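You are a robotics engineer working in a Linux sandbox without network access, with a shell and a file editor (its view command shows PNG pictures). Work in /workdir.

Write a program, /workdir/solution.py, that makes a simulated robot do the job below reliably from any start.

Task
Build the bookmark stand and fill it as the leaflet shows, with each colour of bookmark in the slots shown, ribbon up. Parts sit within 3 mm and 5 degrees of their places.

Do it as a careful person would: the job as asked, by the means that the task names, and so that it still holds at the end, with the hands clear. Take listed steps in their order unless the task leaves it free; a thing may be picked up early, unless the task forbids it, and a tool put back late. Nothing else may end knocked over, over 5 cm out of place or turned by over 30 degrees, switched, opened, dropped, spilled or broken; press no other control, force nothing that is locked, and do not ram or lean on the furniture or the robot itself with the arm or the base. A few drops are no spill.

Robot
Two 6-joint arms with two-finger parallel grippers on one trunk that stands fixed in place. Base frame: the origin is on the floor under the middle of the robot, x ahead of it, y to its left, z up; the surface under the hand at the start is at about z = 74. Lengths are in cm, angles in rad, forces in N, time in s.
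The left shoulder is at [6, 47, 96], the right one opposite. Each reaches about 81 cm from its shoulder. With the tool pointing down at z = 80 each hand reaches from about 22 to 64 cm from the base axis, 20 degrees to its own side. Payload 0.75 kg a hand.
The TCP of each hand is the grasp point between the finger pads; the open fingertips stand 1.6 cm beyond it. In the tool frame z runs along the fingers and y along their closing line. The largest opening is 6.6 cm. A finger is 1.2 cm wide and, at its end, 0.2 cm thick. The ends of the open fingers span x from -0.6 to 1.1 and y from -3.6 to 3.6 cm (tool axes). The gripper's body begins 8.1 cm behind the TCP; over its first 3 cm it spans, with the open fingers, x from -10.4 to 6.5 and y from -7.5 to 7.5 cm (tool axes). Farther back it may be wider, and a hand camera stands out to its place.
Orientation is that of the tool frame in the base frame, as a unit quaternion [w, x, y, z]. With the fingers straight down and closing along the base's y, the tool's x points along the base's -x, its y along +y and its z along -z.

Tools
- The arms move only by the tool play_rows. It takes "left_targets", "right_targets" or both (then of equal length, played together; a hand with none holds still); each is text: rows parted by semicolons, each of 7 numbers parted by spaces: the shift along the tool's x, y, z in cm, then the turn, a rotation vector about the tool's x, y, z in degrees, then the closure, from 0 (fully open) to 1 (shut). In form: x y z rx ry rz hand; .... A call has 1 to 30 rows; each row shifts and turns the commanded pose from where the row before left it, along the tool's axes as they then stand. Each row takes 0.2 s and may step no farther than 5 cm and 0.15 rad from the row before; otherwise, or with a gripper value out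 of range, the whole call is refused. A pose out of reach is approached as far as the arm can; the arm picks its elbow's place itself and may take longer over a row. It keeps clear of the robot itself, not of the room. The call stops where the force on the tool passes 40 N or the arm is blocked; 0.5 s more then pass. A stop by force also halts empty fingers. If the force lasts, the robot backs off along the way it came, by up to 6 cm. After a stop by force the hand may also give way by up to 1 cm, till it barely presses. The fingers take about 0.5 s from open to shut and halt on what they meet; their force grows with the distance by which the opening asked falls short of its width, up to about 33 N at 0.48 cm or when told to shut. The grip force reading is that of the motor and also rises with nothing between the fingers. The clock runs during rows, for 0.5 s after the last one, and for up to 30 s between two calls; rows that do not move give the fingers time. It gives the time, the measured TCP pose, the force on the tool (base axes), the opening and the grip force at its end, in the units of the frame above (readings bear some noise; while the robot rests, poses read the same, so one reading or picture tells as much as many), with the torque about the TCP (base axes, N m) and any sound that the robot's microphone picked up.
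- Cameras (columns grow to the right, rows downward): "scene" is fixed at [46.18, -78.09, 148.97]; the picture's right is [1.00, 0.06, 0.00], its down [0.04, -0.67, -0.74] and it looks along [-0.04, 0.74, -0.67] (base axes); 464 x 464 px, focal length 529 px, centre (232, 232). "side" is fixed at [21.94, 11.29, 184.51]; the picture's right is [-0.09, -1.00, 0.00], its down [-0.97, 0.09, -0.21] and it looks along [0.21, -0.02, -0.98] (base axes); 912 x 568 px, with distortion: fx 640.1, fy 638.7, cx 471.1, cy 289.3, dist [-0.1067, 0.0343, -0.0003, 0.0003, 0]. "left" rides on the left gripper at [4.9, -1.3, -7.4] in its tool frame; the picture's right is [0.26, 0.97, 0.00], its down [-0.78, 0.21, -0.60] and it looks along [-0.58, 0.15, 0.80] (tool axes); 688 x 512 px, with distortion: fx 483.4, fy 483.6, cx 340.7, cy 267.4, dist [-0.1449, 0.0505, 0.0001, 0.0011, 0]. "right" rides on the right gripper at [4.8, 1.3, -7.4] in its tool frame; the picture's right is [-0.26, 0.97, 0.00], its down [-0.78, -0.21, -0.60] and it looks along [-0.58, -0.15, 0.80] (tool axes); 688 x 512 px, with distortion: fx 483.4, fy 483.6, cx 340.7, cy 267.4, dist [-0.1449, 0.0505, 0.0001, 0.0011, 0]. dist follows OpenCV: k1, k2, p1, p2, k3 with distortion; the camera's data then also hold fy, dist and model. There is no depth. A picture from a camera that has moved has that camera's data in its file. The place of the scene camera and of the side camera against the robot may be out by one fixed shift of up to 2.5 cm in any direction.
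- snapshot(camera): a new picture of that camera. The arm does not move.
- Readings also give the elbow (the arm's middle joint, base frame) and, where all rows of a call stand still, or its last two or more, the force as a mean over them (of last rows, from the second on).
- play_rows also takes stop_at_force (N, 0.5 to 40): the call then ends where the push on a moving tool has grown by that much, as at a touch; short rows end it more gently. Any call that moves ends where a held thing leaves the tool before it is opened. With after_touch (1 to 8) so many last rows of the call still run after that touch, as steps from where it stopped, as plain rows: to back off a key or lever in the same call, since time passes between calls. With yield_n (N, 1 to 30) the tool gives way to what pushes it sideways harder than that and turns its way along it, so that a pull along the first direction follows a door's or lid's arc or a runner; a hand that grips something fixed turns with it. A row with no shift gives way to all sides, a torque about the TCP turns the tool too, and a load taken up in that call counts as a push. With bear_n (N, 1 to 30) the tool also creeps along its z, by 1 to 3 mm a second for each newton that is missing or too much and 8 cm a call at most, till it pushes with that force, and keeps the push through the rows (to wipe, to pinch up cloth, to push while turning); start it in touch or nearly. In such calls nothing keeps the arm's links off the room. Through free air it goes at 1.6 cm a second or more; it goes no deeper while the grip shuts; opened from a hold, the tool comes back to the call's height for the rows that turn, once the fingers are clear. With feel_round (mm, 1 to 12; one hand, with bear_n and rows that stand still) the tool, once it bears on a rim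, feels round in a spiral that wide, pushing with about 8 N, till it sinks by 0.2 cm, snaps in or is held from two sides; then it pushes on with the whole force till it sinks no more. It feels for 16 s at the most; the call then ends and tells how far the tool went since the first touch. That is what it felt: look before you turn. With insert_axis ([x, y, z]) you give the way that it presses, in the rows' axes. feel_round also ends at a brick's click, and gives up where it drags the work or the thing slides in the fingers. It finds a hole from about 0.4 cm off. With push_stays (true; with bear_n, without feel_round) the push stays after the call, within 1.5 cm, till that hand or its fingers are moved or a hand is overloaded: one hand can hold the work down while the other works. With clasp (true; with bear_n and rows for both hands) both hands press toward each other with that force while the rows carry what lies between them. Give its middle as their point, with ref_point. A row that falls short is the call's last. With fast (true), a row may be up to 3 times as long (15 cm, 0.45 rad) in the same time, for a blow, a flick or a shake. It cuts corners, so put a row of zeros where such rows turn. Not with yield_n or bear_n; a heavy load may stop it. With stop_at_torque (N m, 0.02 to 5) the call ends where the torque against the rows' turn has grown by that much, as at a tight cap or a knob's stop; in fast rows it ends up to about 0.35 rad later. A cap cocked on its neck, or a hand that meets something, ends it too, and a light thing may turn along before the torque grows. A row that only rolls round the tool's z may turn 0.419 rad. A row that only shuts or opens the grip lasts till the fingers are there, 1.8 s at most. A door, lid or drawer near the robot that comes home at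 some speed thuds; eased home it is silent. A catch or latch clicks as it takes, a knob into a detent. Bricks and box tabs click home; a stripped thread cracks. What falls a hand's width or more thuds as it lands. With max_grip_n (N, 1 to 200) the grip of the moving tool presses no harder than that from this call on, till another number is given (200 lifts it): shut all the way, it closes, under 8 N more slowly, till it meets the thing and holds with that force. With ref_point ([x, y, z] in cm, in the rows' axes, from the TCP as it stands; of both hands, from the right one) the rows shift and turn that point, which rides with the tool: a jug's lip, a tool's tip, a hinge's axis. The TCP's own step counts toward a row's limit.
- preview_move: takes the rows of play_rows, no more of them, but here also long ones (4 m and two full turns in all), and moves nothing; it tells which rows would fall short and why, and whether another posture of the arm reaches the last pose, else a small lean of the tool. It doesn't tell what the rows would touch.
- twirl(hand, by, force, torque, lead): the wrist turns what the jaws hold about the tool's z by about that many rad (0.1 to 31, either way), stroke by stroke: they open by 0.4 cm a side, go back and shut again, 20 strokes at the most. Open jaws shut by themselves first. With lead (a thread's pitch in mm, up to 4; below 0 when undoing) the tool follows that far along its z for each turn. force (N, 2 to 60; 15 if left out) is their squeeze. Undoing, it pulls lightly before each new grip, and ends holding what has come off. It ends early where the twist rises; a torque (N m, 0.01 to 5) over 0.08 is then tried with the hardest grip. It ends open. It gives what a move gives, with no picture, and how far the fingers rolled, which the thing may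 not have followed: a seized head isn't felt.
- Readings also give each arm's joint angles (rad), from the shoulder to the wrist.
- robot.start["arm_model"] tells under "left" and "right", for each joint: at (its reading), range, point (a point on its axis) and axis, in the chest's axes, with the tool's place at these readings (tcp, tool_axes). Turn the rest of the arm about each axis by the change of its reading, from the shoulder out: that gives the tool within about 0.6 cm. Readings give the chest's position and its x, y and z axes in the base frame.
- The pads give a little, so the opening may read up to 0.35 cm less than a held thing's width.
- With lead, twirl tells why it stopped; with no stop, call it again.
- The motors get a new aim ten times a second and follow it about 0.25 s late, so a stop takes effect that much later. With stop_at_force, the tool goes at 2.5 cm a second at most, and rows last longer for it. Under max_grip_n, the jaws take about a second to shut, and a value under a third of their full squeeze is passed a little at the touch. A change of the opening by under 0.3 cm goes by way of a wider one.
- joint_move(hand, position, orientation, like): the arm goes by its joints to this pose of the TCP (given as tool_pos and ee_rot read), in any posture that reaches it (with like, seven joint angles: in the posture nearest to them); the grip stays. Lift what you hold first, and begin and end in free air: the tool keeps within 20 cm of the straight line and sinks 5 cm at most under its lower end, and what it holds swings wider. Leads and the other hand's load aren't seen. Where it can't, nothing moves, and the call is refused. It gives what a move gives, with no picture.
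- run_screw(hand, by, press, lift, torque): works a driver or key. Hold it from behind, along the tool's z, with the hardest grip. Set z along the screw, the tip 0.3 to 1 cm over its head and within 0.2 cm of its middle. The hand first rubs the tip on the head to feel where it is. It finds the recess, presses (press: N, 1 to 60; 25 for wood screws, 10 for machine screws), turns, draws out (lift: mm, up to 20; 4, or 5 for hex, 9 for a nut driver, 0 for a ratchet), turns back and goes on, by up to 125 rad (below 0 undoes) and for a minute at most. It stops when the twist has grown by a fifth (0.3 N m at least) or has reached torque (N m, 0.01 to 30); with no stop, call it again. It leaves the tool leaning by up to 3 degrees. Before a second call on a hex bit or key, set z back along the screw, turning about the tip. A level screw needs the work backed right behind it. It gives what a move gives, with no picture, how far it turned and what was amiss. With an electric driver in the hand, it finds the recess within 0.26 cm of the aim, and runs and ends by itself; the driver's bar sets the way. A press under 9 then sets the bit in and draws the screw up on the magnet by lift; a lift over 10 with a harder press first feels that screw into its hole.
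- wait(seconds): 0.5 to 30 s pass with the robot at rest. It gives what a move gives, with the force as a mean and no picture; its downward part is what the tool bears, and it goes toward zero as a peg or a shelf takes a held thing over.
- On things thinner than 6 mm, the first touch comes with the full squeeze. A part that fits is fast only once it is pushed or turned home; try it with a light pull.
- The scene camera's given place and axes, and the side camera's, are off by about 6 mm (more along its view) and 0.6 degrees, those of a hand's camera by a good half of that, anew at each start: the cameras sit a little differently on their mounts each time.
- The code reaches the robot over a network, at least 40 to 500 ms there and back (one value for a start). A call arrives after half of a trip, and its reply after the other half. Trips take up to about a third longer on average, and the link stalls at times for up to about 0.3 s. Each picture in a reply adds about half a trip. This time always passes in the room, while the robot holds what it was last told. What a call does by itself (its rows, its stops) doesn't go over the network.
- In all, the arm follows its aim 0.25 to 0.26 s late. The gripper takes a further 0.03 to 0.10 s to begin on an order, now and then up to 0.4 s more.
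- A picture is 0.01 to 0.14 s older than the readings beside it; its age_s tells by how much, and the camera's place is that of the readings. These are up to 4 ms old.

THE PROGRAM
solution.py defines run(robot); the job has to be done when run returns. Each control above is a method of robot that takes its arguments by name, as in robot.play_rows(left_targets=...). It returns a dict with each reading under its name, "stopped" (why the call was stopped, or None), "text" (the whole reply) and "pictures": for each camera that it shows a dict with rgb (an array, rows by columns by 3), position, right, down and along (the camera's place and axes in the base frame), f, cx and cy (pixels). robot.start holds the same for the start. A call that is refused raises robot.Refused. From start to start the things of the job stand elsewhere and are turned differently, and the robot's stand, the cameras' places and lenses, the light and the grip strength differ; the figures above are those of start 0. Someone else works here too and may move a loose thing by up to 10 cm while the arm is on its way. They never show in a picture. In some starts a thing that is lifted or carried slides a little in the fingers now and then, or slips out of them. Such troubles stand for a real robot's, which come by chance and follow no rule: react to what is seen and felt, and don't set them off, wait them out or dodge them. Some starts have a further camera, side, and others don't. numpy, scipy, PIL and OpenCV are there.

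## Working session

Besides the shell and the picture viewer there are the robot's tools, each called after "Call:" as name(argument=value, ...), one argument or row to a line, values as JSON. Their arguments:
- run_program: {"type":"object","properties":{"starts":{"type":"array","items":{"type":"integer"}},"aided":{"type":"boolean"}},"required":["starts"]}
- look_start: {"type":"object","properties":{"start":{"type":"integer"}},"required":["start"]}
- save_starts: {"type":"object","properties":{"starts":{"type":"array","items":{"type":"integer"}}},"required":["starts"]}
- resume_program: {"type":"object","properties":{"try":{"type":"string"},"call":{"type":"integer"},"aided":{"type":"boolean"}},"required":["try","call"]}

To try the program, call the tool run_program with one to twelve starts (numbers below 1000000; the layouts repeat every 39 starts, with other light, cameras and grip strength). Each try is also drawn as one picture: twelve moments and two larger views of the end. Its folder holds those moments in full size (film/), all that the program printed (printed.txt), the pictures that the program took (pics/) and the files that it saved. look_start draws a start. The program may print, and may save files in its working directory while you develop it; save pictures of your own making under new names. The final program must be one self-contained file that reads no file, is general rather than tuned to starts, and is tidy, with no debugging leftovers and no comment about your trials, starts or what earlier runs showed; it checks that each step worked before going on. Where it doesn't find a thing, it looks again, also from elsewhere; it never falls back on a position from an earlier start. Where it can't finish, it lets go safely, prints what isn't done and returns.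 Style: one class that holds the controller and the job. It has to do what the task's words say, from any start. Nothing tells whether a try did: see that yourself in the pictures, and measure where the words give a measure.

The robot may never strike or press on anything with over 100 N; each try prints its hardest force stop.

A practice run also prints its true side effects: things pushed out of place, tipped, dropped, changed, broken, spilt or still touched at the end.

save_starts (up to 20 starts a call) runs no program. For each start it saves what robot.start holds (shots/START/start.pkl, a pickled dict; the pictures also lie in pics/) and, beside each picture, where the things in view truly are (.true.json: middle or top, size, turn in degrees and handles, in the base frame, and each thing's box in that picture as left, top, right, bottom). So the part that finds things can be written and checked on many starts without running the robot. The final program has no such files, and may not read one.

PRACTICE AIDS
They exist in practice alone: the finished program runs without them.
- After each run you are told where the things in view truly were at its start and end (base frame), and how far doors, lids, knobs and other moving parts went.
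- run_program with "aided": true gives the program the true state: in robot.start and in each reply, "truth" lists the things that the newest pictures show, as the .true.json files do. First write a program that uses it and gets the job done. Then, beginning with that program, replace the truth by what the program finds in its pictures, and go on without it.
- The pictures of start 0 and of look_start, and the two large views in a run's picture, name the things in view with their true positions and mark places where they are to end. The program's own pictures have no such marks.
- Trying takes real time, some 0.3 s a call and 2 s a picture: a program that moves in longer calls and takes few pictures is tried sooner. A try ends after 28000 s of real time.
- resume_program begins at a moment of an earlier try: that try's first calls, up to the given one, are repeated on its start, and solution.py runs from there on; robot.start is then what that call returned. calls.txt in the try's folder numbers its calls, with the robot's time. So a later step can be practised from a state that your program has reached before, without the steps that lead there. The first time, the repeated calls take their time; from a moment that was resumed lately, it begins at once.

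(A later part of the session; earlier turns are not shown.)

```bash
cd /workdir; cat > summ.py <<'E'
import json,pickle,glob,numpy as np
def things(s):
    out={}
    for c in ['scene','side','left','right']:
        try: t=json.load(open(f'shots/{s}/pics/000_{c}.true.json'))['things']
        except: continue
        for x in t: out[(x['name'],tuple(x['centre']))]=x
    return list(out.values())
if __name__=='__main__':
  for s in range(40):
    d=pickle.load(open(f'shots/{s}/start.pkl','rb'))
    print('==',s,d['left_tool_pos'],d['right_tool_pos'],d['chest position'],{c:(np.round(p['position']).tolist(),p['rgb'].shape[:2],p['f']) for c,p in d['pictures'].items()})
    for x in sorted(things(s),key=lambda x:x['name']):
        if 'bookmark' in x['name'] and x['size'][0]<5: continue
        print('   ',x['name'][-10:],x['centre'],x['size'] if s<3 else '',x['yaw'],x['tilt'],end=';')
    print()
E
python3 summ.py
```

```text
== 0 [32.18, 14.73, 105.86] [37.41, -18.37, 101.24] [-0.0, -0.0, 96.0] {'scene': ([46.0, -78.0, 149.0], (464, 464), 528.8), 'right': ([33.0, -17.0, 109.0], (512, 688), 483.4), 'left': ([27.0, 13.0, 113.0], (512, 688), 483.4), 'side': ([22.0, 11.0, 185.0], (568, 912), 640.1)}
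    back board [59.5, 27.5, 77.6] [25.2, 0.4, 5.6] -90.0 0;    ark holder [53.5, -34.1, 75.6] [26.0, 15.0, 3.2] -91.0 0;    stand base [49.9, -6.3, 74.7] [25.6, 13.0, 1.4] -161.0 0;    pink sign [55.3, 27.5, 76.8] [25.2, 0.4, 4.0] -90.0 0;    otted rail [38.8, 29.9, 75.6] [25.2, 2.4, 2.2] 130.0 3;    otted rail [50.7, 27.5, 75.9] [25.2, 2.4, 2.2] -90.0 0;    epped side [63.9, 34.7, 80.1] [12.8, 0.6, 6.6] -90.0 0;    epped side [63.9, 20.3, 80.1] [12.8, 0.6, 6.6] -90.0 0;
== 1 [26.44, 11.92, 108.32] [32.73, -13.17, 98.96] [-0.02, -0.02, 96.01] {'scene': ([-44.0, -80.0, 156.0], (464, 464), 524.6), 'right': ([28.0, -12.0, 106.0], (512, 688), 483.4), 'left': ([22.0, 11.0, 116.0], (512, 688), 483.4), 'side': ([-39.0, -179.0, 199.0], (568, 912), 710.8)}
    back board [59.5, 27.5, 77.6] [25.2, 0.4, 5.6] -90.0 0;    ark holder [53.2, -34.2, 75.6] [26.0, 15.0, 3.2] -93.0 0;    stand base [40.7, -7.3, 74.7] [25.6, 13.0, 1.4] 9.0 0;    pink sign [55.3, 27.5, 76.8] [25.2, 0.4, 4.0] -90.0 0;    otted rail [35.3, 33.0, 75.1] [25.2, 2.4, 2.2] -67.0 0;    otted rail [50.7, 27.5, 75.9] [25.2, 2.4, 2.2] -90.0 0;    epped side [63.9, 34.7, 80.1] [12.8, 0.6, 6.6] -90.0 0;    epped side [63.9, 20.3, 80.1] [12.8, 0.6, 6.6] -90.0 0;
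== 2 [35.09, 2.95, 95.27] [42.19, -33.98, 101.94] [-0.01, 0.03, 96.0] {'scene': ([10.0, 44.0, 169.0], (464, 464), 407.3), 'right': ([37.0, -33.0, 109.0], (512, 688), 483.4), 'left': ([30.0, 2.0, 103.0], (512, 688), 483.4), 'side': ([47.0, -81.0, 150.0], (568, 912), 597.6)}
    back board [54.5, 22.5, 77.6] [25.2, 0.4, 5.6] -90.0 0;    ark holder [49.0, -38.7, 75.6] [26.0, 15.0, 3.2] -79.0 0;    stand base [49.0, -6.3, 74.7] [25.6, 13.0, 1.4] -91.0 0;    pink sign [50.3, 22.5, 76.8] [25.2, 0.4, 4.0] -90.0 0;    otted rail [35.7, -7.8, 75.1] [25.2, 2.4, 2.2] -78.0 0;    otted rail [45.7, 22.5, 75.9] [25.2, 2.4, 2.2] -90.0 0;    epped side [58.9, 29.7, 80.1] [12.8, 0.6, 6.6] -90.0 0;    epped side [58.9, 15.3, 80.1] [12.8, 0.6, 6.6] -90.0 0;
== 3 [33.21, 12.14, 103.43] [31.3, -73.1, 106.02] [-0.0, -0.01, 96.01] {'scene': ([6.0, -87.0, 165.0], (464, 464), 480.4), 'right': ([27.0, -72.0, 113.0], (512, 688), 483.4), 'left': ([29.0, 11.0, 111.0], (512, 688), 483.4), 'side': ([79.0, -121.0, 180.0], (568, 912), 710.8)}
    back board [59.5, 27.5, 77.6]  -90.0 0;    stand base [50.0, -2.1, 74.7]  180.0 0;    pink sign [55.3, 27.5, 76.8]  -90.0 0;    otted rail [37.0, 21.3, 75.5]  57.0 3;    otted rail [50.7, 27.5, 75.9]  -90.0 0;    epped side [63.9, 34.7, 80.1]  -90.0 0;    epped side [63.9, 20.3, 80.1]  -90.0 0;    arts board [54.5, 27.5, 75.9]  -90.0 0;
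== 4 [28.08, 7.21, 107.44] [28.29, -75.44, 97.79] [-0.01, -0.01, 96.01] {'scene': ([1.0, -68.0, 178.0], (464, 464), 579.2), 'right': ([24.0, -74.0, 105.0], (512, 688), 483.4), 'left': ([23.0, 6.0, 115.0], (512, 688), 483.4), 'side': ([5.0, 40.0, 178.0], (568, 912), 653.9)}
    back board [59.5, 27.5, 77.6]  -90.0 0;    stand base [53.2, -6.4, 74.7]  -88.0 0;    pink sign [55.3, 27.5, 76.8]  -90.0 0;    otted rail [34.2, -0.1, 75.1]  57.0 0;    otted rail [43.0, 32.7, 75.9]  53.0 5;    epped side [63.9, 34.7, 80.1]  -90.0 0;    epped side [63.9, 20.3, 80.1]  -90.0 0;
== 5 [31.98, 15.11, 104.83] [31.2, -72.84, 97.43] [0.01, -0.01, 96.0] {'scene': ([-10.0, -65.0, 174.0], (464, 464), 517.7), 'right': ([27.0, -72.0, 105.0], (512, 688), 483.4), 'left': ([27.0, 14.0, 112.0], (512, 688), 483.4), 'side': ([-44.0, -100.0, 231.0], (568, 912), 710.8)}
    back board [59.5, 27.5, 77.6]  -90.0 0;    stand base [44.1, -2.5, 74.7]  -167.0 0;    pink sign [55.3, 27.5, 76.8]  -90.0 0;    otted rail [36.5, 21.7, 75.5]  -126.0 3;    otted rail [50.7, 27.5, 75.9]  -90.0 0;    epped side [63.9, 34.7, 80.1]  -90.0 0;    epped side [63.9, 20.3, 80.1]  -90.0 0;    arts board [54.5, 27.5, 75.9]  -90.0 0;
== 6 [39.14, 30.15, 102.49] [36.92, -65.75, 99.92] [-0.0, 0.0, 95.99] {'scene': ([-70.0, -159.0, 231.0], (464, 464), 637.4), 'right': ([32.0, -65.0, 107.0], (512, 688), 483.4), 'left': ([34.0, 29.0, 110.0], (512, 688), 483.4), 'side': ([53.0, -91.0, 157.0], (568, 912), 710.8)}
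    back board [54.5, 37.5, 77.6]  -90.0 0;    stand base [44.2, 11.3, 74.7]  172.0 0;    pink sign [50.3, 37.5, 76.8]  -90.0 0;    otted rail [40.3, 37.5, 75.9]  -90.0 0;    otted rail [34.0, 34.1, 75.1]  -90.0 0;    epped side [58.9, 44.7, 80.1]  -90.0 0;    epped side [58.9, 30.3, 80.1]  -90.0 0;    arts board [49.5, 37.5, 75.9]  -90.0 0;
== 7 [31.2, 16.67, 107.22] [35.64, -67.69, 97.2] [-0.01, -0.02, 95.99] {'scene': ([-10.0, -68.0, 161.0], (464, 464), 404.5), 'right': ([31.0, -66.0, 105.0], (512, 688), 483.4), 'left': ([27.0, 15.0, 115.0], (512, 688), 483.4), 'side': ([-44.0, -105.0, 217.0], (568, 912), 710.8)}
    back board [59.5, 37.5, 77.6]  -90.0 0;    stand base [48.6, 5.7, 74.7]  -140.0 0;    pink sign [55.3, 37.5, 76.8]  -90.0 0;    otted rail [46.3, 36.4, 75.9]  77.0 0;    otted rail [33.4, 42.5, 75.1]  -69.0 0;    epped side [63.9, 44.7, 80.1]  -90.0 0;    epped side [63.9, 30.3, 80.1]  -90.0 0;
== 8 [35.46, 27.53, 103.9] [38.65, -62.4, 94.14] [0.0, -0.02, 96.0] {'scene': ([-5.0, -52.0, 176.0], (464, 464), 527.2), 'right': ([34.0, -61.0, 102.0], (512, 688), 483.4), 'left': ([31.0, 26.0, 111.0], (512, 688), 483.4), 'side': ([9.0, 59.0, 175.0], (568, 912), 568.8)}
    back board [54.5, 43.0, 77.6]  -90.0 0;    stand base [38.6, 11.4, 74.7]  105.0 0;    pink sign [50.3, 43.0, 76.8]  -90.0 0;    otted rail [36.7, 46.7, 75.7]  70.0 6;    otted rail [45.7, 42.9, 75.9]  -90.0 0;    epped side [58.8, 50.2, 80.1]  -90.0 0;    epped side [58.9, 35.8, 80.1]  -90.0 0;    arts board [49.5, 42.9, 75.9]  -90.0 0;
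== 9 [30.65, 17.68, 106.42] [42.08, -76.09, 101.03] [0.01, 0.01, 96.0] {'scene': ([-13.0, -66.0, 174.0], (464, 464), 606.4), 'right': ([37.0, -75.0, 108.0], (512, 688), 483.4), 'left': ([26.0, 16.0, 114.0], (512, 688), 483.4), 'side': ([-49.0, -102.0, 229.0], (568, 912), 710.8)}
    back board [59.5, 32.5, 77.6]  -90.0 0;    stand base [40.4, 2.4, 74.7]  94.0 0;    pink sign [55.3, 32.5, 76.8]  -90.0 0;    otted rail [49.0, 31.9, 75.9]  77.0 0;    otted rail [40.2, 31.5, 75.1]  -95.0 0;    epped side [63.9, 39.7, 80.1]  -90.0 0;    epped side [63.9, 25.3, 80.1]  -90.0 0;    arts board [54.5, 32.5, 75.9]  -90.0 0;
== 10 [34.26, 8.36, 101.23] [30.56, -73.72, 104.39] [0.0, -0.0, 95.97] {'scene': ([50.0, -128.0, 174.0], (464, 464), 637.4), 'right': ([26.0, -73.0, 112.0], (512, 688), 483.4), 'left': ([29.0, 7.0, 108.0], (512, 688), 483.4), 'side': ([-51.0, -119.0, 202.0], (568, 912), 710.8)}
    back board [59.1, 28.6, 77.6]  -89.0 0;    stand base [51.9, -6.2, 74.7]  -179.0 0;    pink sign [54.9, 28.5, 76.8]  -89.0 0;    otted rail [50.1, 17.8, 75.9]  -89.0 0;    otted rail [34.8, 19.4, 75.1]  77.0 0;    epped side [63.3, 35.9, 80.1]  -89.0 0;    epped side [63.6, 21.5, 80.1]  -89.0 0;    arts board [54.1, 28.5, 75.9]  -89.0 0;
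== 11 [32.3, 14.47, 100.15] [33.61, -10.56, 101.3] [-0.02, 0.0, 95.99] {'scene': ([-4.0, -72.0, 184.0], (464, 464), 637.4), 'right': ([29.0, -9.0, 109.0], (512, 688), 483.4), 'left': ([27.0, 13.0, 107.0], (512, 688), 483.4), 'side': ([59.0, -67.0, 148.0], (568, 912), 592.7)}
    back board [54.5, 32.5, 77.6]  -90.0 0;    ark holder [48.5, -27.0, 75.6]  -90.0 0;    stand base [48.5, 1.7, 74.7]  -83.0 0;    pink sign [50.3, 32.5, 76.8]  -90.0 0;    otted rail [40.3, 32.5, 75.9]  -90.0 0;    otted rail [32.6, 22.9, 75.1]  87.0 0;    epped side [58.9, 39.7, 80.1]  -90.0 0;    epped side [58.9, 25.3, 80.1]  -90.0 0;
== 12 [35.34, 22.22, 99.02] [42.51, -75.85, 99.69] [0.0, 0.0, 95.97] {'scene': ([-27.0, -84.0, 202.0], (464, 464), 502.4), 'right': ([38.0, -75.0, 107.0], (512, 688), 483.4), 'left': ([31.0, 21.0, 106.0], (512, 688), 483.4), 'side': ([7.0, 52.0, 175.0], (568, 912), 620.3)}
    back board [54.5, 32.5, 77.6]  -90.0 0;    stand base [44.7, 1.5, 74.7]  94.0 0;    pink sign [50.3, 32.5, 76.8]  -90.0 0;    otted rail [36.5, 34.6, 75.8]  52.0 4;    otted rail [30.3, 7.2, 75.1]  -87.0 0;    epped side [58.9, 39.7, 80.1]  -90.0 0;    epped side [58.9, 25.3, 80.1]  -90.0 0;    arts board [49.5, 32.5, 75.9]  -90.0 0;
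== 13 [35.1, 22.77, 100.32] [37.63, -64.6, 99.95] [0.02, -0.0, 95.99] {'scene': ([-29.0, -72.0, 203.0], (464, 464), 515.3), 'right': ([33.0, -63.0, 107.0], (512, 688), 483.4), 'left': ([30.0, 21.0, 108.0], (512, 688), 483.4), 'side': ([10.0, 65.0, 176.0], (568, 912), 583.6)}
    back board [59.5, 42.5, 77.6]  -90.0 0;    stand base [46.0, 9.8, 74.7]  -105.0 0;    pink sign [55.3, 42.5, 76.8]  -90.0 0;    otted rail [34.7, 43.0, 75.1]  63.0 0;    otted rail [50.7, 42.5, 75.9]  -90.0 0;    epped side [63.9, 49.7, 80.1]  -90.0 0;    epped side [63.9, 35.3, 80.1]  -90.0 0;    arts board [54.5, 42.5, 75.9]  -90.0 0;
== 14 [35.25, 22.48, 107.83] [34.66, -5.92, 98.83] [0.01, -0.0, 95.99] {'scene': ([-13.0, -45.0, 194.0], (464, 464), 523.9), 'right': ([30.0, -5.0, 106.0], (512, 688), 483.4), 'left': ([30.0, 21.0, 115.0], (512, 688), 483.4), 'side': ([41.0, -44.0, 165.0], (568, 912), 496.2)}
    back board [54.5, 37.5, 77.6]  -90.0 0;    ark holder [49.4, -24.3, 75.6]  -79.0 0;    stand base [43.1, 5.7, 74.7]  -22.0 0;    pink sign [50.3, 37.5, 76.8]  -90.0 0;    otted rail [37.0, 45.5, 75.7]  -106.0 8;    otted rail [45.7, 37.5, 75.9]  -90.0 0;    epped side [58.9, 44.7, 80.1]  -90.0 0;    epped side [58.9, 30.3, 80.1]  -90.0 0;
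== 15 [43.31, 33.28, 100.22] [36.46, -66.61, 102.28] [-0.01, 0.0, 95.99] {'scene': ([-14.0, -73.0, 205.0], (464, 464), 565.3), 'right': ([32.0, -65.0, 110.0], (512, 688), 483.4), 'left': ([39.0, 32.0, 108.0], (512, 688), 483.4), 'side': ([-39.0, -103.0, 160.0], (568, 912), 710.8)}
    back board [59.5, 37.0, 77.6]  -89.0 0;    stand base [44.1, 5.9, 74.7]  137.0 0;    pink sign [55.3, 36.9, 76.8]  -89.0 0;    otted rail [39.2, 40.3, 75.6]  126.0 4;    otted rail [50.7, 36.8, 75.9]  -89.0 0;    epped side [63.8, 44.3, 80.1]  -89.0 0;    epped side [64.1, 29.9, 80.1]  -89.0 0;    arts board [54.5, 36.9, 75.9]  -89.0 0;
== 16 [36.09, 21.02, 98.56] [33.32, -11.57, 100.54] [0.01, 0.0, 96.01] {'scene': ([-1.0, -44.0, 166.0], (464, 464), 416.3), 'right': ([29.0, -10.0, 108.0], (512, 688), 483.4), 'left': ([31.0, 20.0, 106.0], (512, 688), 483.4), 'side': ([-36.0, -91.0, 214.0], (568, 912), 710.8)}
    back board [54.5, 32.5, 77.6]  -90.0 0;    stand base [41.0, 2.7, 74.7]  129.0 0;    pink sign [50.3, 32.5, 76.8]  -90.0 0;    otted rail [31.3, 31.5, 75.1]  103.0 0;    otted rail [39.8, 30.7, 75.9]  -87.0 0;    epped side [58.9, 39.7, 80.1]  -90.0 0;    epped side [58.9, 25.3, 80.1]  -90.0 0;    arts board [49.5, 32.5, 75.9]  -90.0 0;
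== 17 [27.82, 8.16, 108.22] [32.51, -13.73, 101.96] [0.0, 0.01, 96.01] {'scene': ([61.0, -54.0, 164.0], (464, 464), 489.9), 'right': ([28.0, -12.0, 109.0], (512, 688), 483.4), 'left': ([23.0, 7.0, 115.0], (512, 688), 483.4), 'side': ([-5.0, -39.0, 165.0], (568, 912), 710.8)}
    back board [54.5, 32.5, 77.6]  -90.0 0;    ark holder [49.2, -29.2, 75.6]  -83.0 0;    stand base [44.2, -4.1, 74.7]  -173.0 0;    pink sign [50.3, 32.5, 76.8]  -90.0 0;    otted rail [38.6, 19.8, 75.9]  76.0 0;    otted rail [45.7, 32.5, 75.9]  -90.0 0;    epped side [58.9, 39.7, 80.1]  -90.0 0;    epped side [58.9, 25.3, 80.1]  -90.0 0;
== 18 [37.24, 29.59, 107.84] [38.38, -63.44, 105.18] [0.01, -0.01, 95.97] {'scene': ([-4.0, -72.0, 164.0], (464, 464), 429.5), 'right': ([34.0, -62.0, 113.0], (512, 688), 483.4), 'left': ([32.0, 28.0, 115.0], (512, 688), 483.4), 'side': ([-34.0, -120.0, 214.0], (568, 912), 710.8)}
    back board [54.5, 42.5, 77.6]  -90.0 0;    stand base [41.6, 10.8, 74.7]  -19.0 0;    pink sign [50.3, 42.5, 76.8]  -90.0 0;    otted rail [40.3, 42.5, 75.9]  -90.0 0;    otted rail [45.7, 42.5, 75.9]  -90.0 0;    epped side [58.9, 49.7, 80.1]  -90.0 0;    epped side [58.9, 35.3, 80.1]  -90.0 0;    arts board [49.5, 42.5, 75.9]  -90.0 0;
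== 19 [32.76, 26.04, 107.61] [36.71, -66.35, 104.04] [0.02, 0.02, 96.01] {'scene': ([-19.0, -83.0, 203.0], (464, 464), 561.6), 'right': ([32.0, -65.0, 111.0], (512, 688), 483.4), 'left': ([28.0, 25.0, 115.0], (512, 688), 483.4), 'side': ([-9.0, 60.0, 169.0], (568, 912), 632.1)}
    back board [54.5, 37.5, 77.6]  -90.0 0;    stand base [42.9, 4.8, 74.7]  26.0 0;    pink sign [50.3, 37.5, 76.8]  -90.0 0;    otted rail [28.7, 39.2, 75.1]  91.0 0;    otted rail [45.7, 37.5, 75.9]  -90.0 0;    epped side [58.9, 44.7, 80.1]  -90.0 0;    epped side [58.9, 30.3, 80.1]  -90.0 0;    arts board [49.5, 37.5, 75.9]  -90.0 0;
== 20 [26.59, 11.49, 106.7] [39.73, -21.25, 101.35] [0.0, -0.01, 95.99] {'scene': ([61.0, -75.0, 142.0], (464, 464), 500.0), 'right': ([35.0, -20.0, 109.0], (512, 688), 483.4), 'left': ([22.0, 10.0, 114.0], (512, 688), 483.4), 'side': ([21.0, -14.0, 182.0], (568, 912), 560.7)}
    back board [59.5, 27.5, 77.6]  -90.0 0;    ark holder [53.0, -33.4, 75.6]  -91.0 0;    stand base [44.7, -4.9, 74.7]  177.0 0;    pink sign [55.3, 27.5, 76.8]  -90.0 0;    otted rail [39.6, 35.7, 75.6]  117.0 4;    otted rail [50.7, 27.5, 75.9]  -90.0 0;    epped side [63.9, 34.7, 80.1]  -90.0 0;    epped side [63.9, 20.3, 80.1]  -90.0 0;
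== 21 [33.58, 10.98, 100.59] [32.7, -71.52, 100.84] [0.0, 0.01, 95.98] {'scene': ([-2.0, 50.0, 164.0], (464, 464), 411.0), 'right': ([28.0, -70.0, 108.0], (512, 688), 483.4), 'left': ([29.0, 10.0, 108.0], (512, 688), 483.4), 'side': ([9.0, -76.0, 166.0], (568, 912), 468.4)}
    back board [59.5, 27.5, 77.6]  -90.0 0;    stand base [47.3, -2.8, 74.7]  66.0 0;    pink sign [55.3, 27.5, 76.8]  -90.0 0;    otted rail [46.0, 37.8, 75.9]  80.0 0;    otted rail [33.3, 26.4, 75.1]  101.0 0;    epped side [63.9, 34.7, 80.1]  -90.0 0;    epped side [63.9, 20.3, 80.1]  -90.0 0;    arts board [54.5, 27.5, 75.9]  -90.0 0;
== 22 [36.61, 20.21, 102.13] [33.56, -10.76, 103.98] [0.01, 0.01, 95.99] {'scene': ([62.0, -104.0, 154.0], (464, 464), 637.4), 'right': ([29.0, -9.0, 111.0], (512, 688), 483.4), 'left': ([32.0, 19.0, 109.0], (512, 688), 483.4), 'side': ([4.0, -1.0, 214.0], (568, 912), 710.8)}
    back board [54.5, 32.5, 77.6]  -90.0 0;    stand base [44.4, 2.3, 74.7]  118.0 0;    pink sign [50.3, 32.5, 76.8]  -90.0 0;    otted rail [39.4, 35.8, 75.9]  97.0 0;    otted rail [45.7, 32.5, 75.9]  -90.0 0;    epped side [58.9, 39.7, 80.1]  -90.0 0;    epped side [58.9, 25.3, 80.1]  -90.0 0;    arts board [49.5, 32.5, 75.9]  -90.0 0;
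== 23 [32.64, 13.47, 99.84] [32.95, -71.36, 105.91] [0.0, 0.0, 96.0] {'scene': ([-95.0, -153.0, 224.0], (464, 464), 637.4), 'right': ([28.0, -70.0, 113.0], (512, 688), 483.4), 'left': ([28.0, 12.0, 107.0], (512, 688), 483.4), 'side': ([40.0, -95.0, 161.0], (568, 912), 710.8)}
    back board [54.5, 32.5, 77.6]  -90.0 0;    stand base [36.1, -1.9, 74.7]  1.0 0;    pink sign [50.3, 32.5, 76.8]  -90.0 0;    otted rail [36.4, 22.8, 75.1]  -90.0 0;    otted rail [45.7, 32.5, 75.9]  -90.0 0;    epped side [58.9, 39.7, 80.1]  -90.0 0;    epped side [58.9, 25.3, 80.1]  -90.0 0;    arts board [49.5, 32.5, 75.9]  -90.0 0;
== 24 [26.7, 11.2, 107.86] [36.78, -19.78, 103.8] [0.01, 0.01, 96.0] {'scene': ([16.0, 51.0, 168.0], (464, 464), 429.2), 'right': ([32.0, -18.0, 111.0], (512, 688), 483.4), 'left': ([22.0, 10.0, 115.0], (512, 688), 483.4), 'side': ([-28.0, -77.0, 228.0], (568, 912), 710.8)}
    back board [59.5, 27.5, 77.6]  -90.0 0;    ark holder [53.5, -32.0, 75.6]  -90.0 0;    stand base [54.1, -2.8, 74.7]  -99.0 0;    pink sign [55.3, 27.5, 76.8]  -90.0 0;    otted rail [34.0, 25.1, 75.1]  -68.0 0;    otted rail [50.7, 27.5, 75.9]  -90.0 0;    epped side [63.9, 34.7, 80.1]  -90.0 0;    epped side [63.9, 20.3, 80.1]  -90.0 0;
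== 25 [30.99, 17.11, 106.25] [36.52, -66.68, 105.77] [0.01, 0.0, 96.0] {'scene': ([6.0, -67.0, 174.0], (464, 464), 452.7), 'right': ([32.0, -65.0, 113.0], (512, 688), 483.4), 'left': ([26.0, 16.0, 114.0], (512, 688), 483.4), 'side': ([-28.0, -127.0, 210.0], (568, 912), 710.8)}
    back board [54.5, 37.5, 77.6]  -90.0 0;    stand base [49.3, 6.7, 74.7]  -99.0 0;    pink sign [50.3, 37.5, 76.8]  -90.0 0;    otted rail [42.7, 38.9, 75.9]  100.0 0;    otted rail [32.9, 30.5, 75.1]  -91.0 0;    epped side [58.9, 44.7, 80.1]  -90.0 0;    epped side [58.9, 30.3, 80.1]  -90.0 0;    arts board [49.5, 37.5, 75.9]  -90.0 0;
== 26 [26.61, 11.55, 106.37] [32.84, -71.41, 103.09] [-0.01, 0.01, 96.0] {'scene': ([43.0, -95.0, 160.0], (464, 464), 637.4), 'right': ([28.0, -70.0, 111.0], (512, 688), 483.4), 'left': ([22.0, 10.0, 114.0], (512, 688), 483.4), 'side': ([-13.0, -68.0, 163.0], (568, 912), 676.6)}
    back board [59.5, 32.5, 77.6]  -90.0 0;    stand base [53.2, -2.6, 74.7]  -23.0 0;    pink sign [55.3, 32.5, 76.8]  -90.0 0;    otted rail [48.9, 30.9, 75.9]  -90.0 0;    otted rail [34.0, 28.3, 75.1]  -65.0 0;    epped side [63.9, 39.7, 80.1]  -90.0 0;    epped side [63.9, 25.3, 80.1]  -90.0 0;
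== 27 [37.02, 19.31, 99.52] [33.72, -10.36, 102.1] [-0.01, -0.0, 96.0] {'scene': ([48.0, -67.0, 145.0], (464, 464), 503.4), 'right': ([29.0, -9.0, 109.0], (512, 688), 483.4), 'left': ([32.0, 18.0, 107.0], (512, 688), 483.4), 'side': ([-2.0, -22.0, 208.0], (568, 912), 710.8)}
    back board [54.5, 32.5, 77.6]  -90.0 0;    stand base [38.8, 0.2, 74.7]  157.0 0;    pink sign [50.3, 32.5, 76.8]  -90.0 0;    otted rail [38.8, 37.3, 75.9]  98.0 0;    otted rail [45.6, 35.5, 75.9]  88.0 0;    epped side [58.9, 39.7, 80.1]  -90.0 0;    epped side [58.9, 25.3, 80.1]  -90.0 0;    arts board [49.5, 32.5, 75.9]  -90.0 0;
== 28 [33.23, 11.94, 102.93] [30.34, -18.26, 108.1] [0.01, -0.0, 96.01] {'scene': ([34.0, -74.0, 149.0], (464, 464), 475.2), 'right': ([26.0, -17.0, 115.0], (512, 688), 483.4), 'left': ([28.0, 11.0, 110.0], (512, 688), 483.4), 'side': ([-24.0, -107.0, 125.0], (568, 912), 710.8)}
    back board [54.5, 25.3, 77.6]  -91.0 0;    stand base [41.3, -7.5, 74.7]  -25.0 0;    pink sign [50.3, 25.4, 76.8]  -91.0 0;    otted rail [39.1, 34.1, 75.9]  -81.0 0;    otted rail [45.7, 25.5, 75.9]  -91.0 0;    epped side [59.0, 32.5, 80.1]  -91.0 0;    epped side [58.8, 18.1, 80.1]  -91.0 0;    arts board [49.5, 25.4, 75.9]  -91.0 0;
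== 29 [37.14, 19.12, 101.08] [32.36, -71.99, 106.49] [0.01, -0.02, 96.01] {'scene': ([7.0, -76.0, 168.0], (464, 464), 427.1), 'right': ([28.0, -71.0, 114.0], (512, 688), 483.4), 'left': ([32.0, 18.0, 108.0], (512, 688), 483.4), 'side': ([1.0, 46.0, 168.0], (568, 912), 644.1)}
    back board [59.5, 27.5, 77.6]  -90.0 0;    stand base [44.6, -0.2, 74.7]  164.0 0;    pink sign [55.3, 27.5, 76.8]  -90.0 0;    otted rail [44.4, 33.8, 75.9]  -81.0 0;    otted rail [50.7, 27.5, 75.9]  -90.0 0;    epped side [63.9, 34.7, 80.1]  -90.0 0;    epped side [63.9, 20.3, 80.1]  -90.0 0;    arts board [54.5, 27.5, 75.9]  -90.0 0;
== 30 [33.91, 24.44, 102.65] [35.37, -68.15, 99.04] [-0.01, 0.01, 96.01] {'scene': ([-20.0, -100.0, 190.0], (464, 464), 636.1), 'right': ([31.0, -67.0, 106.0], (512, 688), 483.4), 'left': ([29.0, 23.0, 110.0], (512, 688), 483.4), 'side': ([15.0, -143.0, 218.0], (568, 912), 710.8)}
    back board [54.5, 37.5, 77.6]  -90.0 0;    stand base [50.7, 5.0, 74.7]  -96.0 0;    pink sign [50.3, 37.5, 76.8]  -90.0 0;    otted rail [30.0, 30.4, 75.1]  74.0 0;    otted rail [41.3, 35.9, 75.9]  81.0 0;    epped side [58.9, 44.7, 80.1]  -90.0 0;    epped side [58.9, 30.3, 80.1]  -90.0 0;    arts board [49.5, 37.5, 75.9]  -90.0 0;
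== 31 [31.98, 15.17, 101.73] [32.07, -72.1, 98.35] [-0.01, -0.0, 96.0] {'scene': ([-15.0, -78.0, 209.0], (464, 464), 603.5), 'right': ([27.0, -71.0, 106.0], (512, 688), 483.4), 'left': ([27.0, 14.0, 109.0], (512, 688), 483.4), 'side': ([4.0, 47.0, 178.0], (568, 912), 639.9)}
    back board [54.5, 32.5, 77.6]  -90.0 0;    stand base [52.8, 1.6, 74.7]  -98.0 0;    pink sign [50.3, 32.5, 76.8]  -90.0 0;    otted rail [31.9, 6.8, 75.1]  109.0 0;    otted rail [35.0, 36.8, 75.6]  -62.0 4;    epped side [58.9, 39.7, 80.1]  -90.0 0;    epped side [58.9, 25.3, 80.1]  -90.0 0;    arts board [49.5, 32.5, 75.9]  -90.0 0;
== 32 [26.63, 11.46, 107.92] [26.37, -11.86, 107.34] [-0.0, -0.01, 96.01] {'scene': ([14.0, 50.0, 162.0], (464, 464), 396.8), 'right': ([22.0, -10.0, 115.0], (512, 688), 483.4), 'left': ([22.0, 10.0, 115.0], (512, 688), 483.4), 'side': ([-4.0, -70.0, 188.0], (568, 912), 710.8)}
    back board [59.5, 27.5, 77.6]  -90.0 0;    stand base [51.9, -6.4, 74.7]  -162.0 0;    pink sign [55.3, 27.5, 76.8]  -90.0 0;    otted rail [45.3, 27.5, 75.9]  -90.0 0;    otted rail [38.0, 29.6, 75.1]  77.0 0;    epped side [63.9, 34.7, 80.1]  -90.0 0;    epped side [63.9, 20.3, 80.1]  -90.0 0;
== 33 [27.16, 10.2, 107.55] [38.41, -16.26, 95.44] [-0.02, 0.01, 96.01] {'scene': ([-41.0, -77.0, 161.0], (464, 464), 532.4), 'right': ([34.0, -15.0, 103.0], (512, 688), 483.4), 'left': ([22.0, 9.0, 115.0], (512, 688), 483.4), 'side': ([67.0, -67.0, 156.0], (568, 912), 557.8)}
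    back board [59.5, 27.5, 77.6]  -90.0 0;    ark holder [54.5, -32.5, 75.6]  -81.0 0;    stand base [54.4, -3.2, 74.7]  -84.0 0;    pink sign [55.3, 27.5, 76.8]  -90.0 0;    otted rail [36.8, 33.7, 75.5]  -55.0 3;    otted rail [34.1, -2.0, 75.1]  85.0 0;    epped side [63.9, 34.7, 80.1]  -90.0 0;    epped side [63.9, 20.3, 80.1]  -90.0 0;
== 34 [34.03, 9.19, 100.25] [30.87, -17.23, 107.61] [-0.01, -0.01, 95.99] {'scene': ([11.0, -83.0, 137.0], (464, 464), 556.4), 'right': ([26.0, -16.0, 115.0], (512, 688), 483.4), 'left': ([29.0, 8.0, 108.0], (512, 688), 483.4), 'side': ([22.0, 19.0, 181.0], (568, 912), 532.1)}
    back board [54.5, 22.5, 77.6]  -90.0 0;    stand base [41.6, -7.4, 74.7]  105.0 0;    pink sign [50.3, 22.5, 76.8]  -90.0 0;    otted rail [36.9, 22.5, 75.7]  -113.0 6;    otted rail [45.7, 22.5, 75.9]  -90.0 0;    epped side [58.9, 29.7, 80.1]  -90.0 0;    epped side [58.9, 15.3, 80.1]  -90.0 0;    arts board [49.5, 22.5, 75.9]  -90.0 0;
== 35 [33.84, 10.18, 103.93] [36.42, -20.39, 104.57] [0.01, 0.02, 96.01] {'scene': ([-2.0, -66.0, 196.0], (464, 464), 637.4), 'right': ([32.0, -19.0, 112.0], (512, 688), 483.4), 'left': ([29.0, 9.0, 111.0], (512, 688), 483.4), 'side': ([-4.0, 49.0, 168.0], (568, 912), 688.2)}
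    back board [54.5, 32.5, 77.6]  -90.0 0;    ark holder [48.5, -27.0, 75.6]  -90.0 0;    stand base [29.4, -12.4, 74.7]  83.0 0;    pink sign [50.3, 32.5, 76.8]  -90.0 0;    otted rail [40.3, 32.5, 75.9]  -90.0 0;    otted rail [45.2, 34.6, 75.9]  -85.0 0;    epped side [58.9, 39.7, 80.1]  -90.0 0;    epped side [58.9, 25.3, 80.1]  -90.0 0;
== 36 [26.84, 11.04, 107.03] [26.81, -10.73, 106.21] [0.0, -0.01, 96.01] {'scene': ([-16.0, -52.0, 197.0], (464, 464), 557.6), 'right': ([22.0, -9.0, 114.0], (512, 688), 483.4), 'left': ([22.0, 10.0, 114.0], (512, 688), 483.4), 'side': ([2.0, 44.0, 169.0], (568, 912), 669.4)}
    back board [59.5, 27.5, 77.6]  -90.0 0;    stand base [51.6, -2.8, 74.7]  57.0 0;    pink sign [55.3, 27.5, 76.8]  -90.0 0;    otted rail [40.6, 31.1, 75.1]  -94.0 0;    otted rail [50.7, 27.5, 75.9]  -90.0 0;    epped side [63.9, 34.7, 80.1]  -90.0 0;    epped side [63.9, 20.3, 80.1]  -90.0 0;
== 37 [32.16, 14.79, 104.52] [31.81, -72.55, 105.97] [-0.02, 0.01, 96.0] {'scene': ([5.0, -81.0, 169.0], (464, 464), 459.2), 'right': ([27.0, -71.0, 113.0], (512, 688), 483.4), 'left': ([27.0, 13.0, 112.0], (512, 688), 483.4), 'side': ([76.0, -132.0, 163.0], (568, 912), 710.8)}
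    back board [59.5, 27.5, 77.6]  -90.0 0;    stand base [52.0, -1.0, 74.7]  29.0 0;    pink sign [55.3, 27.5, 76.8]  -90.0 0;    otted rail [34.3, 27.5, 75.1]  121.0 0;    otted rail [50.7, 27.5, 75.9]  -90.0 0;    epped side [63.9, 34.7, 80.1]  -90.0 0;    epped side [63.9, 20.3, 80.1]  -90.0 0;    arts board [54.5, 27.5, 75.9]  -90.0 0;
== 38 [32.31, 14.46, 105.66] [31.87, -72.58, 107.56] [-0.01, -0.0, 95.98] {'scene': ([-0.0, -63.0, 180.0], (464, 464), 559.7), 'right': ([27.0, -71.0, 115.0], (512, 688), 483.4), 'left': ([27.0, 13.0, 113.0], (512, 688), 483.4), 'side': ([7.0, 42.0, 180.0], (568, 912), 713.1)}
    back board [54.5, 27.5, 77.6]  -90.0 0;    stand base [43.4, -3.1, 74.7]  -147.0 0;    pink sign [50.3, 27.5, 76.8]  -90.0 0;    otted rail [37.1, 28.2, 75.1]  -91.0 0;    otted rail [45.7, 27.5, 75.9]  -90.0 0;    epped side [58.9, 34.7, 80.1]  -90.0 0;    epped side [58.9, 20.3, 80.1]  -90.0 0;    arts board [49.5, 27.5, 75.9]  -90.0 0;
== 39 [31.9, 15.29, 102.81] [31.56, -15.86, 106.23] [-0.01, 0.0, 95.99] {'scene': ([-7.0, -103.0, 159.0], (464, 464), 630.2), 'right': ([27.0, -14.0, 114.0], (512, 688), 483.4), 'left': ([27.0, 14.0, 110.0], (512, 688), 483.4), 'side': ([77.0, -103.0, 166.0], (568, 912), 710.8)}
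    back board [59.5, 27.5, 77.6]  -90.0 0;    stand base [49.9, -6.3, 74.7]  -161.0 0;    pink sign [55.3, 27.5, 76.8]  -90.0 0;    otted rail [38.8, 29.9, 75.6]  130.0 3;    otted rail [50.7, 27.5, 75.9]  -90.0 0;    epped side [63.9, 34.7, 80.1]  -90.0 0;    epped side [63.9, 20.3, 80.1]  -90.0 0;    arts board [54.5, 27.5, 75.9]  -90.0 0;
```

```bash
cd /workdir; mkdir -p my; python3 -c "
from PIL import Image
for k in range(0,40,10):
    ims=[Image.open(f'shots/{s}/pics/000_side.png').resize((608,379)) for s in range(k,k+9)]
    W=Image.new('RGB',(608*3,379*3))
    for i,m in enumerate(ims): W.paste(m,((i%3)*608,(i//3)*379))
    W.save(f'my/side{k}.png')
im=Image.open('shots/0/pics/000_side.png').crop((180,0,490,330)).resize((1240,1320),Image.LANCZOS).save('my/leaf0.png')
"; python3 -c "import cv2,scipy,numpy;print(cv2.__version__,scipy.__version__,numpy.__version__)"; python3 -c "import torch"; python3 -c "import sklearn"; python3 -c "import matplotlib"; which gcc g++ cc
```

```text
4.12.0 1.16.1 2.3.5Traceback (most recent call last):
  File "<string>", line 1, in <module>
    import torch
ModuleNotFoundError: No module named 'torch'
Traceback (most recent call last):
  File "<string>", line 1, in <module>
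    import sklearn
ModuleNotFoundError: No module named 'sklearn'
Traceback (most recent call last):
  File "<string>", line 1, in <module>
    import matplotlib
ModuleNotFoundError: No module named 'matplotlib'
which: no gcc in (/usr/local/sbin:/usr/local/bin:/usr/sbin:/usr/bin:/sbin:/bin)
which: no g++ in (/usr/local/sbin:/usr/local/bin:/usr/sbin:/usr/bin:/sbin:/bin)
which: no cc in (/usr/local/sbin:/usr/local/bin:/usr/sbin:/usr/bin:/sbin:/bin)
```

View /workdir/my/leaf0.png

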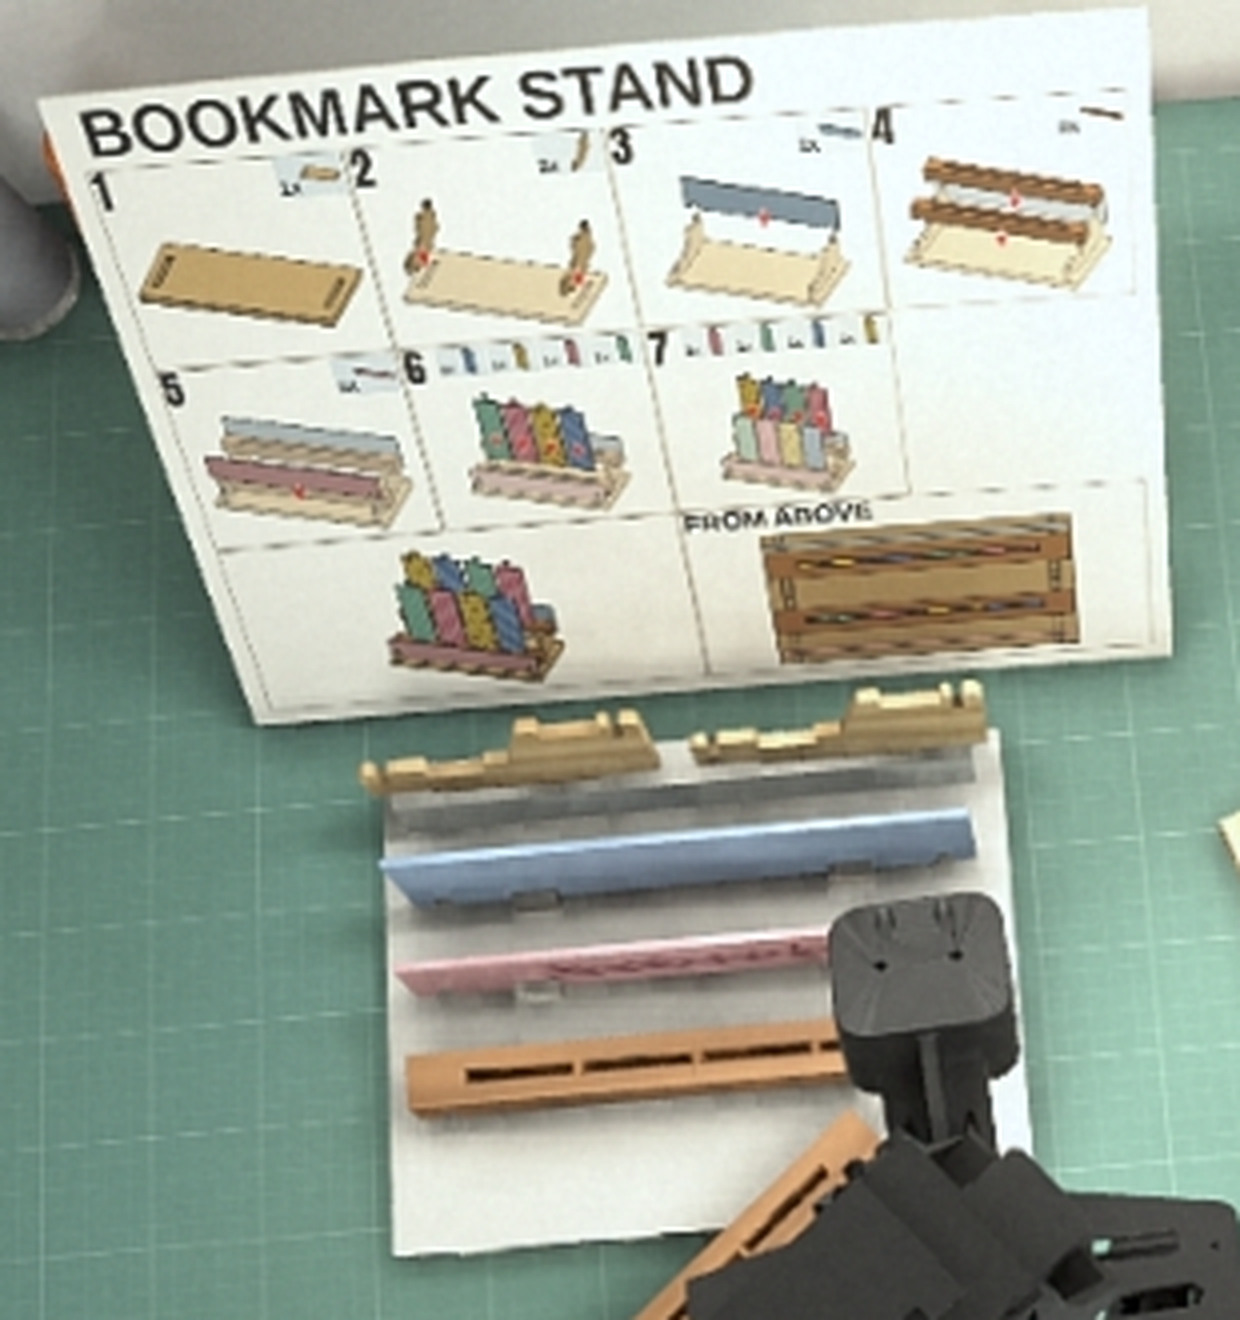

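View /workdir/my/side0.png

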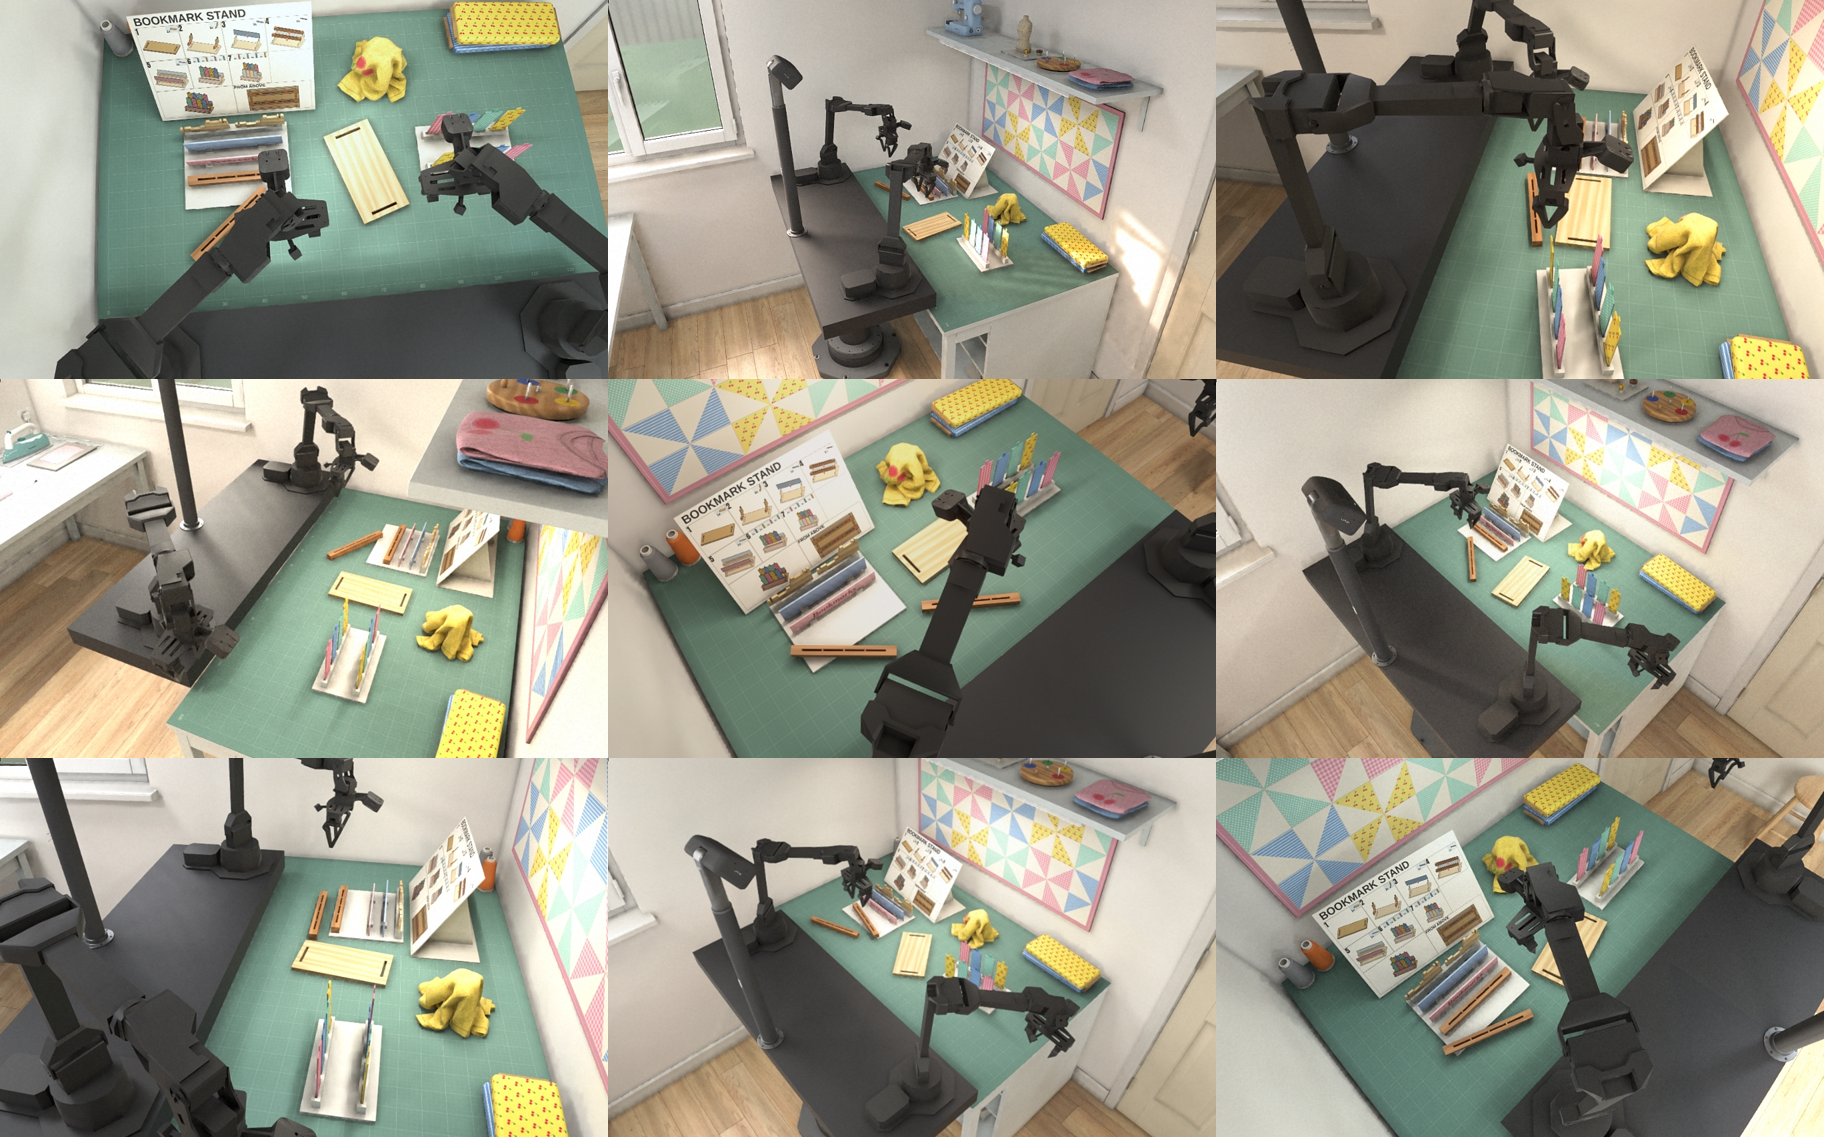

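```bash
cd /workdir; python3 -c "
from summ import *
for s in range(40):
    t=things(s)
    b=[x for x in t if x['name'].endswith(' bookmark')]
    b.sort(key=lambda x:-x['centre'][1])
    c=np.mean([x['centre'] for x in b],0)
    print(s,len(b),np.round(c,1),set(x['yaw'] for x in b),set(x['tilt'] for x in b),set(tuple(x['size']) for x in b),[x['name'] for x in t if x['name'] not in ('stepped side','slotted rail','pink sign','blue back board','bookmark holder','bookmark stand base','parts board') and not x['name'].endswith(' bookmark')])
print([x for x in things(3) if x['name']=='parts board'])
"
```

```text
0 8 [ 53.5 -34.1  82.7] {-91.0} {1} {(4.5, 0.3, 15.4)} []
1 8 [ 53.2 -34.2  82.7] {-93.0} {1} {(4.5, 0.3, 15.4)} []
2 8 [ 49.1 -38.7  82.7] {-79.0} {1} {(4.5, 0.3, 15.4)} []
3 8 [ 53.7 -32.9  82.7] {-87.0} {1} {(4.5, 0.3, 15.4)} ['wood parts board']
4 8 [ 53.6 -34.1  82.7] {-91.0} {1} {(4.5, 0.3, 15.4)} []
5 8 [ 53.6 -32.   82.7] {-90.0} {1} {(4.5, 0.3, 15.4)} ['wood parts board']
6 8 [ 48.5 -23.9  82.7] {-90.0} {1} {(4.5, 0.3, 15.4)} ['wood parts board']
7 8 [ 54.5 -24.   82.7] {-83.0} {1} {(4.5, 0.3, 15.4)} []
8 8 [ 48.5 -18.   82.7] {-86.0} {1} {(4.5, 0.3, 15.4)} ['wood parts board']
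9 8 [ 53.6 -27.   82.7] {-90.0} {1} {(4.5, 0.3, 15.4)} ['wood parts board']
10 8 [ 53.9 -32.   82.7] {-87.0} {1} {(4.5, 0.3, 15.4)} ['wood parts board']
11 8 [ 48.6 -27.   82.7] {-90.0} {1} {(4.5, 0.3, 15.4)} []
12 8 [ 48.6 -27.   82.7] {-90.0} {1} {(4.5, 0.3, 15.4)} ['wood parts board']
13 8 [ 54.3 -20.2  82.7] {-83.0} {1} {(4.5, 0.3, 15.4)} ['wood parts board']
14 8 [ 49.5 -24.3  82.7] {-79.0} {1} {(4.5, 0.3, 15.4)} []
15 8 [ 53.6 -22.   82.7] {-90.0} {1} {(4.5, 0.3, 15.4)} ['wood parts board']
16 8 [ 48.6 -27.   82.7] {-90.0} {1} {(4.5, 0.3, 15.4)} ['wood parts board']
17 8 [ 49.3 -29.2  82.7] {-83.0} {1} {(4.5, 0.3, 15.4)} []
18 8 [ 48.6 -17.8  82.7] {-86.0} {1} {(4.5, 0.3, 15.4)} ['wood parts board']
19 8 [ 48.6 -22.   82.7] {-90.0} {1} {(4.5, 0.3, 15.4)} ['wood parts board']
20 8 [ 53.1 -33.4  82.7] {-91.0} {1} {(4.5, 0.3, 15.4)} []
21 8 [ 53.6 -32.   82.7] {-90.0} {1} {(4.5, 0.3, 15.4)} ['wood parts board']
22 8 [ 49.2 -28.8  82.7] {-81.0} {1} {(4.5, 0.3, 15.4)} ['wood parts board']
23 8 [ 48.6 -27.   82.7] {-90.0} {1} {(4.5, 0.3, 15.4)} ['wood parts board']
24 8 [ 53.6 -32.   82.7] {-90.0} {1} {(4.5, 0.3, 15.4)} []
25 8 [ 48.9 -22.5  82.7] {-88.0} {1} {(4.5, 0.3, 15.4)} ['wood parts board']
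26 8 [ 53.5 -30.   82.7] {-85.0} {1} {(4.5, 0.3, 15.4)} []
27 8 [ 48.7 -26.7  82.7] {-88.0} {1} {(4.5, 0.3, 15.4)} ['wood parts board']
28 8 [ 48.6 -38.2  82.7] {-87.0} {1} {(4.5, 0.3, 15.4)} ['wood parts board']
29 8 [ 53.8 -34.7  82.7] {-88.0} {1} {(4.5, 0.3, 15.4)} ['wood parts board']
30 8 [ 48.7 -24.4  82.7] {-84.0} {1} {(4.5, 0.3, 15.4)} ['wood parts board']
31 8 [ 48.6 -27.   82.7] {-90.0} {1} {(4.5, 0.3, 15.4)} ['wood parts board']
32 8 [ 53.7 -35.4  82.7] {-89.0} {1} {(4.5, 0.3, 15.4)} []
33 8 [ 54.6 -32.4  82.7] {-81.0} {1} {(4.5, 0.3, 15.4)} []
34 8 [ 48.6 -37.   82.7] {-90.0} {1} {(4.5, 0.3, 15.4)} ['wood parts board']
35 8 [ 48.6 -27.   82.7] {-90.0} {1} {(4.5, 0.3, 15.4)} []
36 8 [ 53.6 -32.   82.7] {-90.0} {1} {(4.5, 0.3, 15.4)} []
37 8 [ 53.6 -33.8  82.7] {-86.0} {1} {(4.5, 0.3, 15.4)} ['wood parts board']
38 8 [ 48.6 -32.   82.7] {-90.0} {1} {(4.5, 0.3, 15.4)} ['wood parts board']
39 8 [ 53.5 -34.1  82.7] {-91.0} {1} {(4.5, 0.3, 15.4)} ['wood parts board']
[]
```

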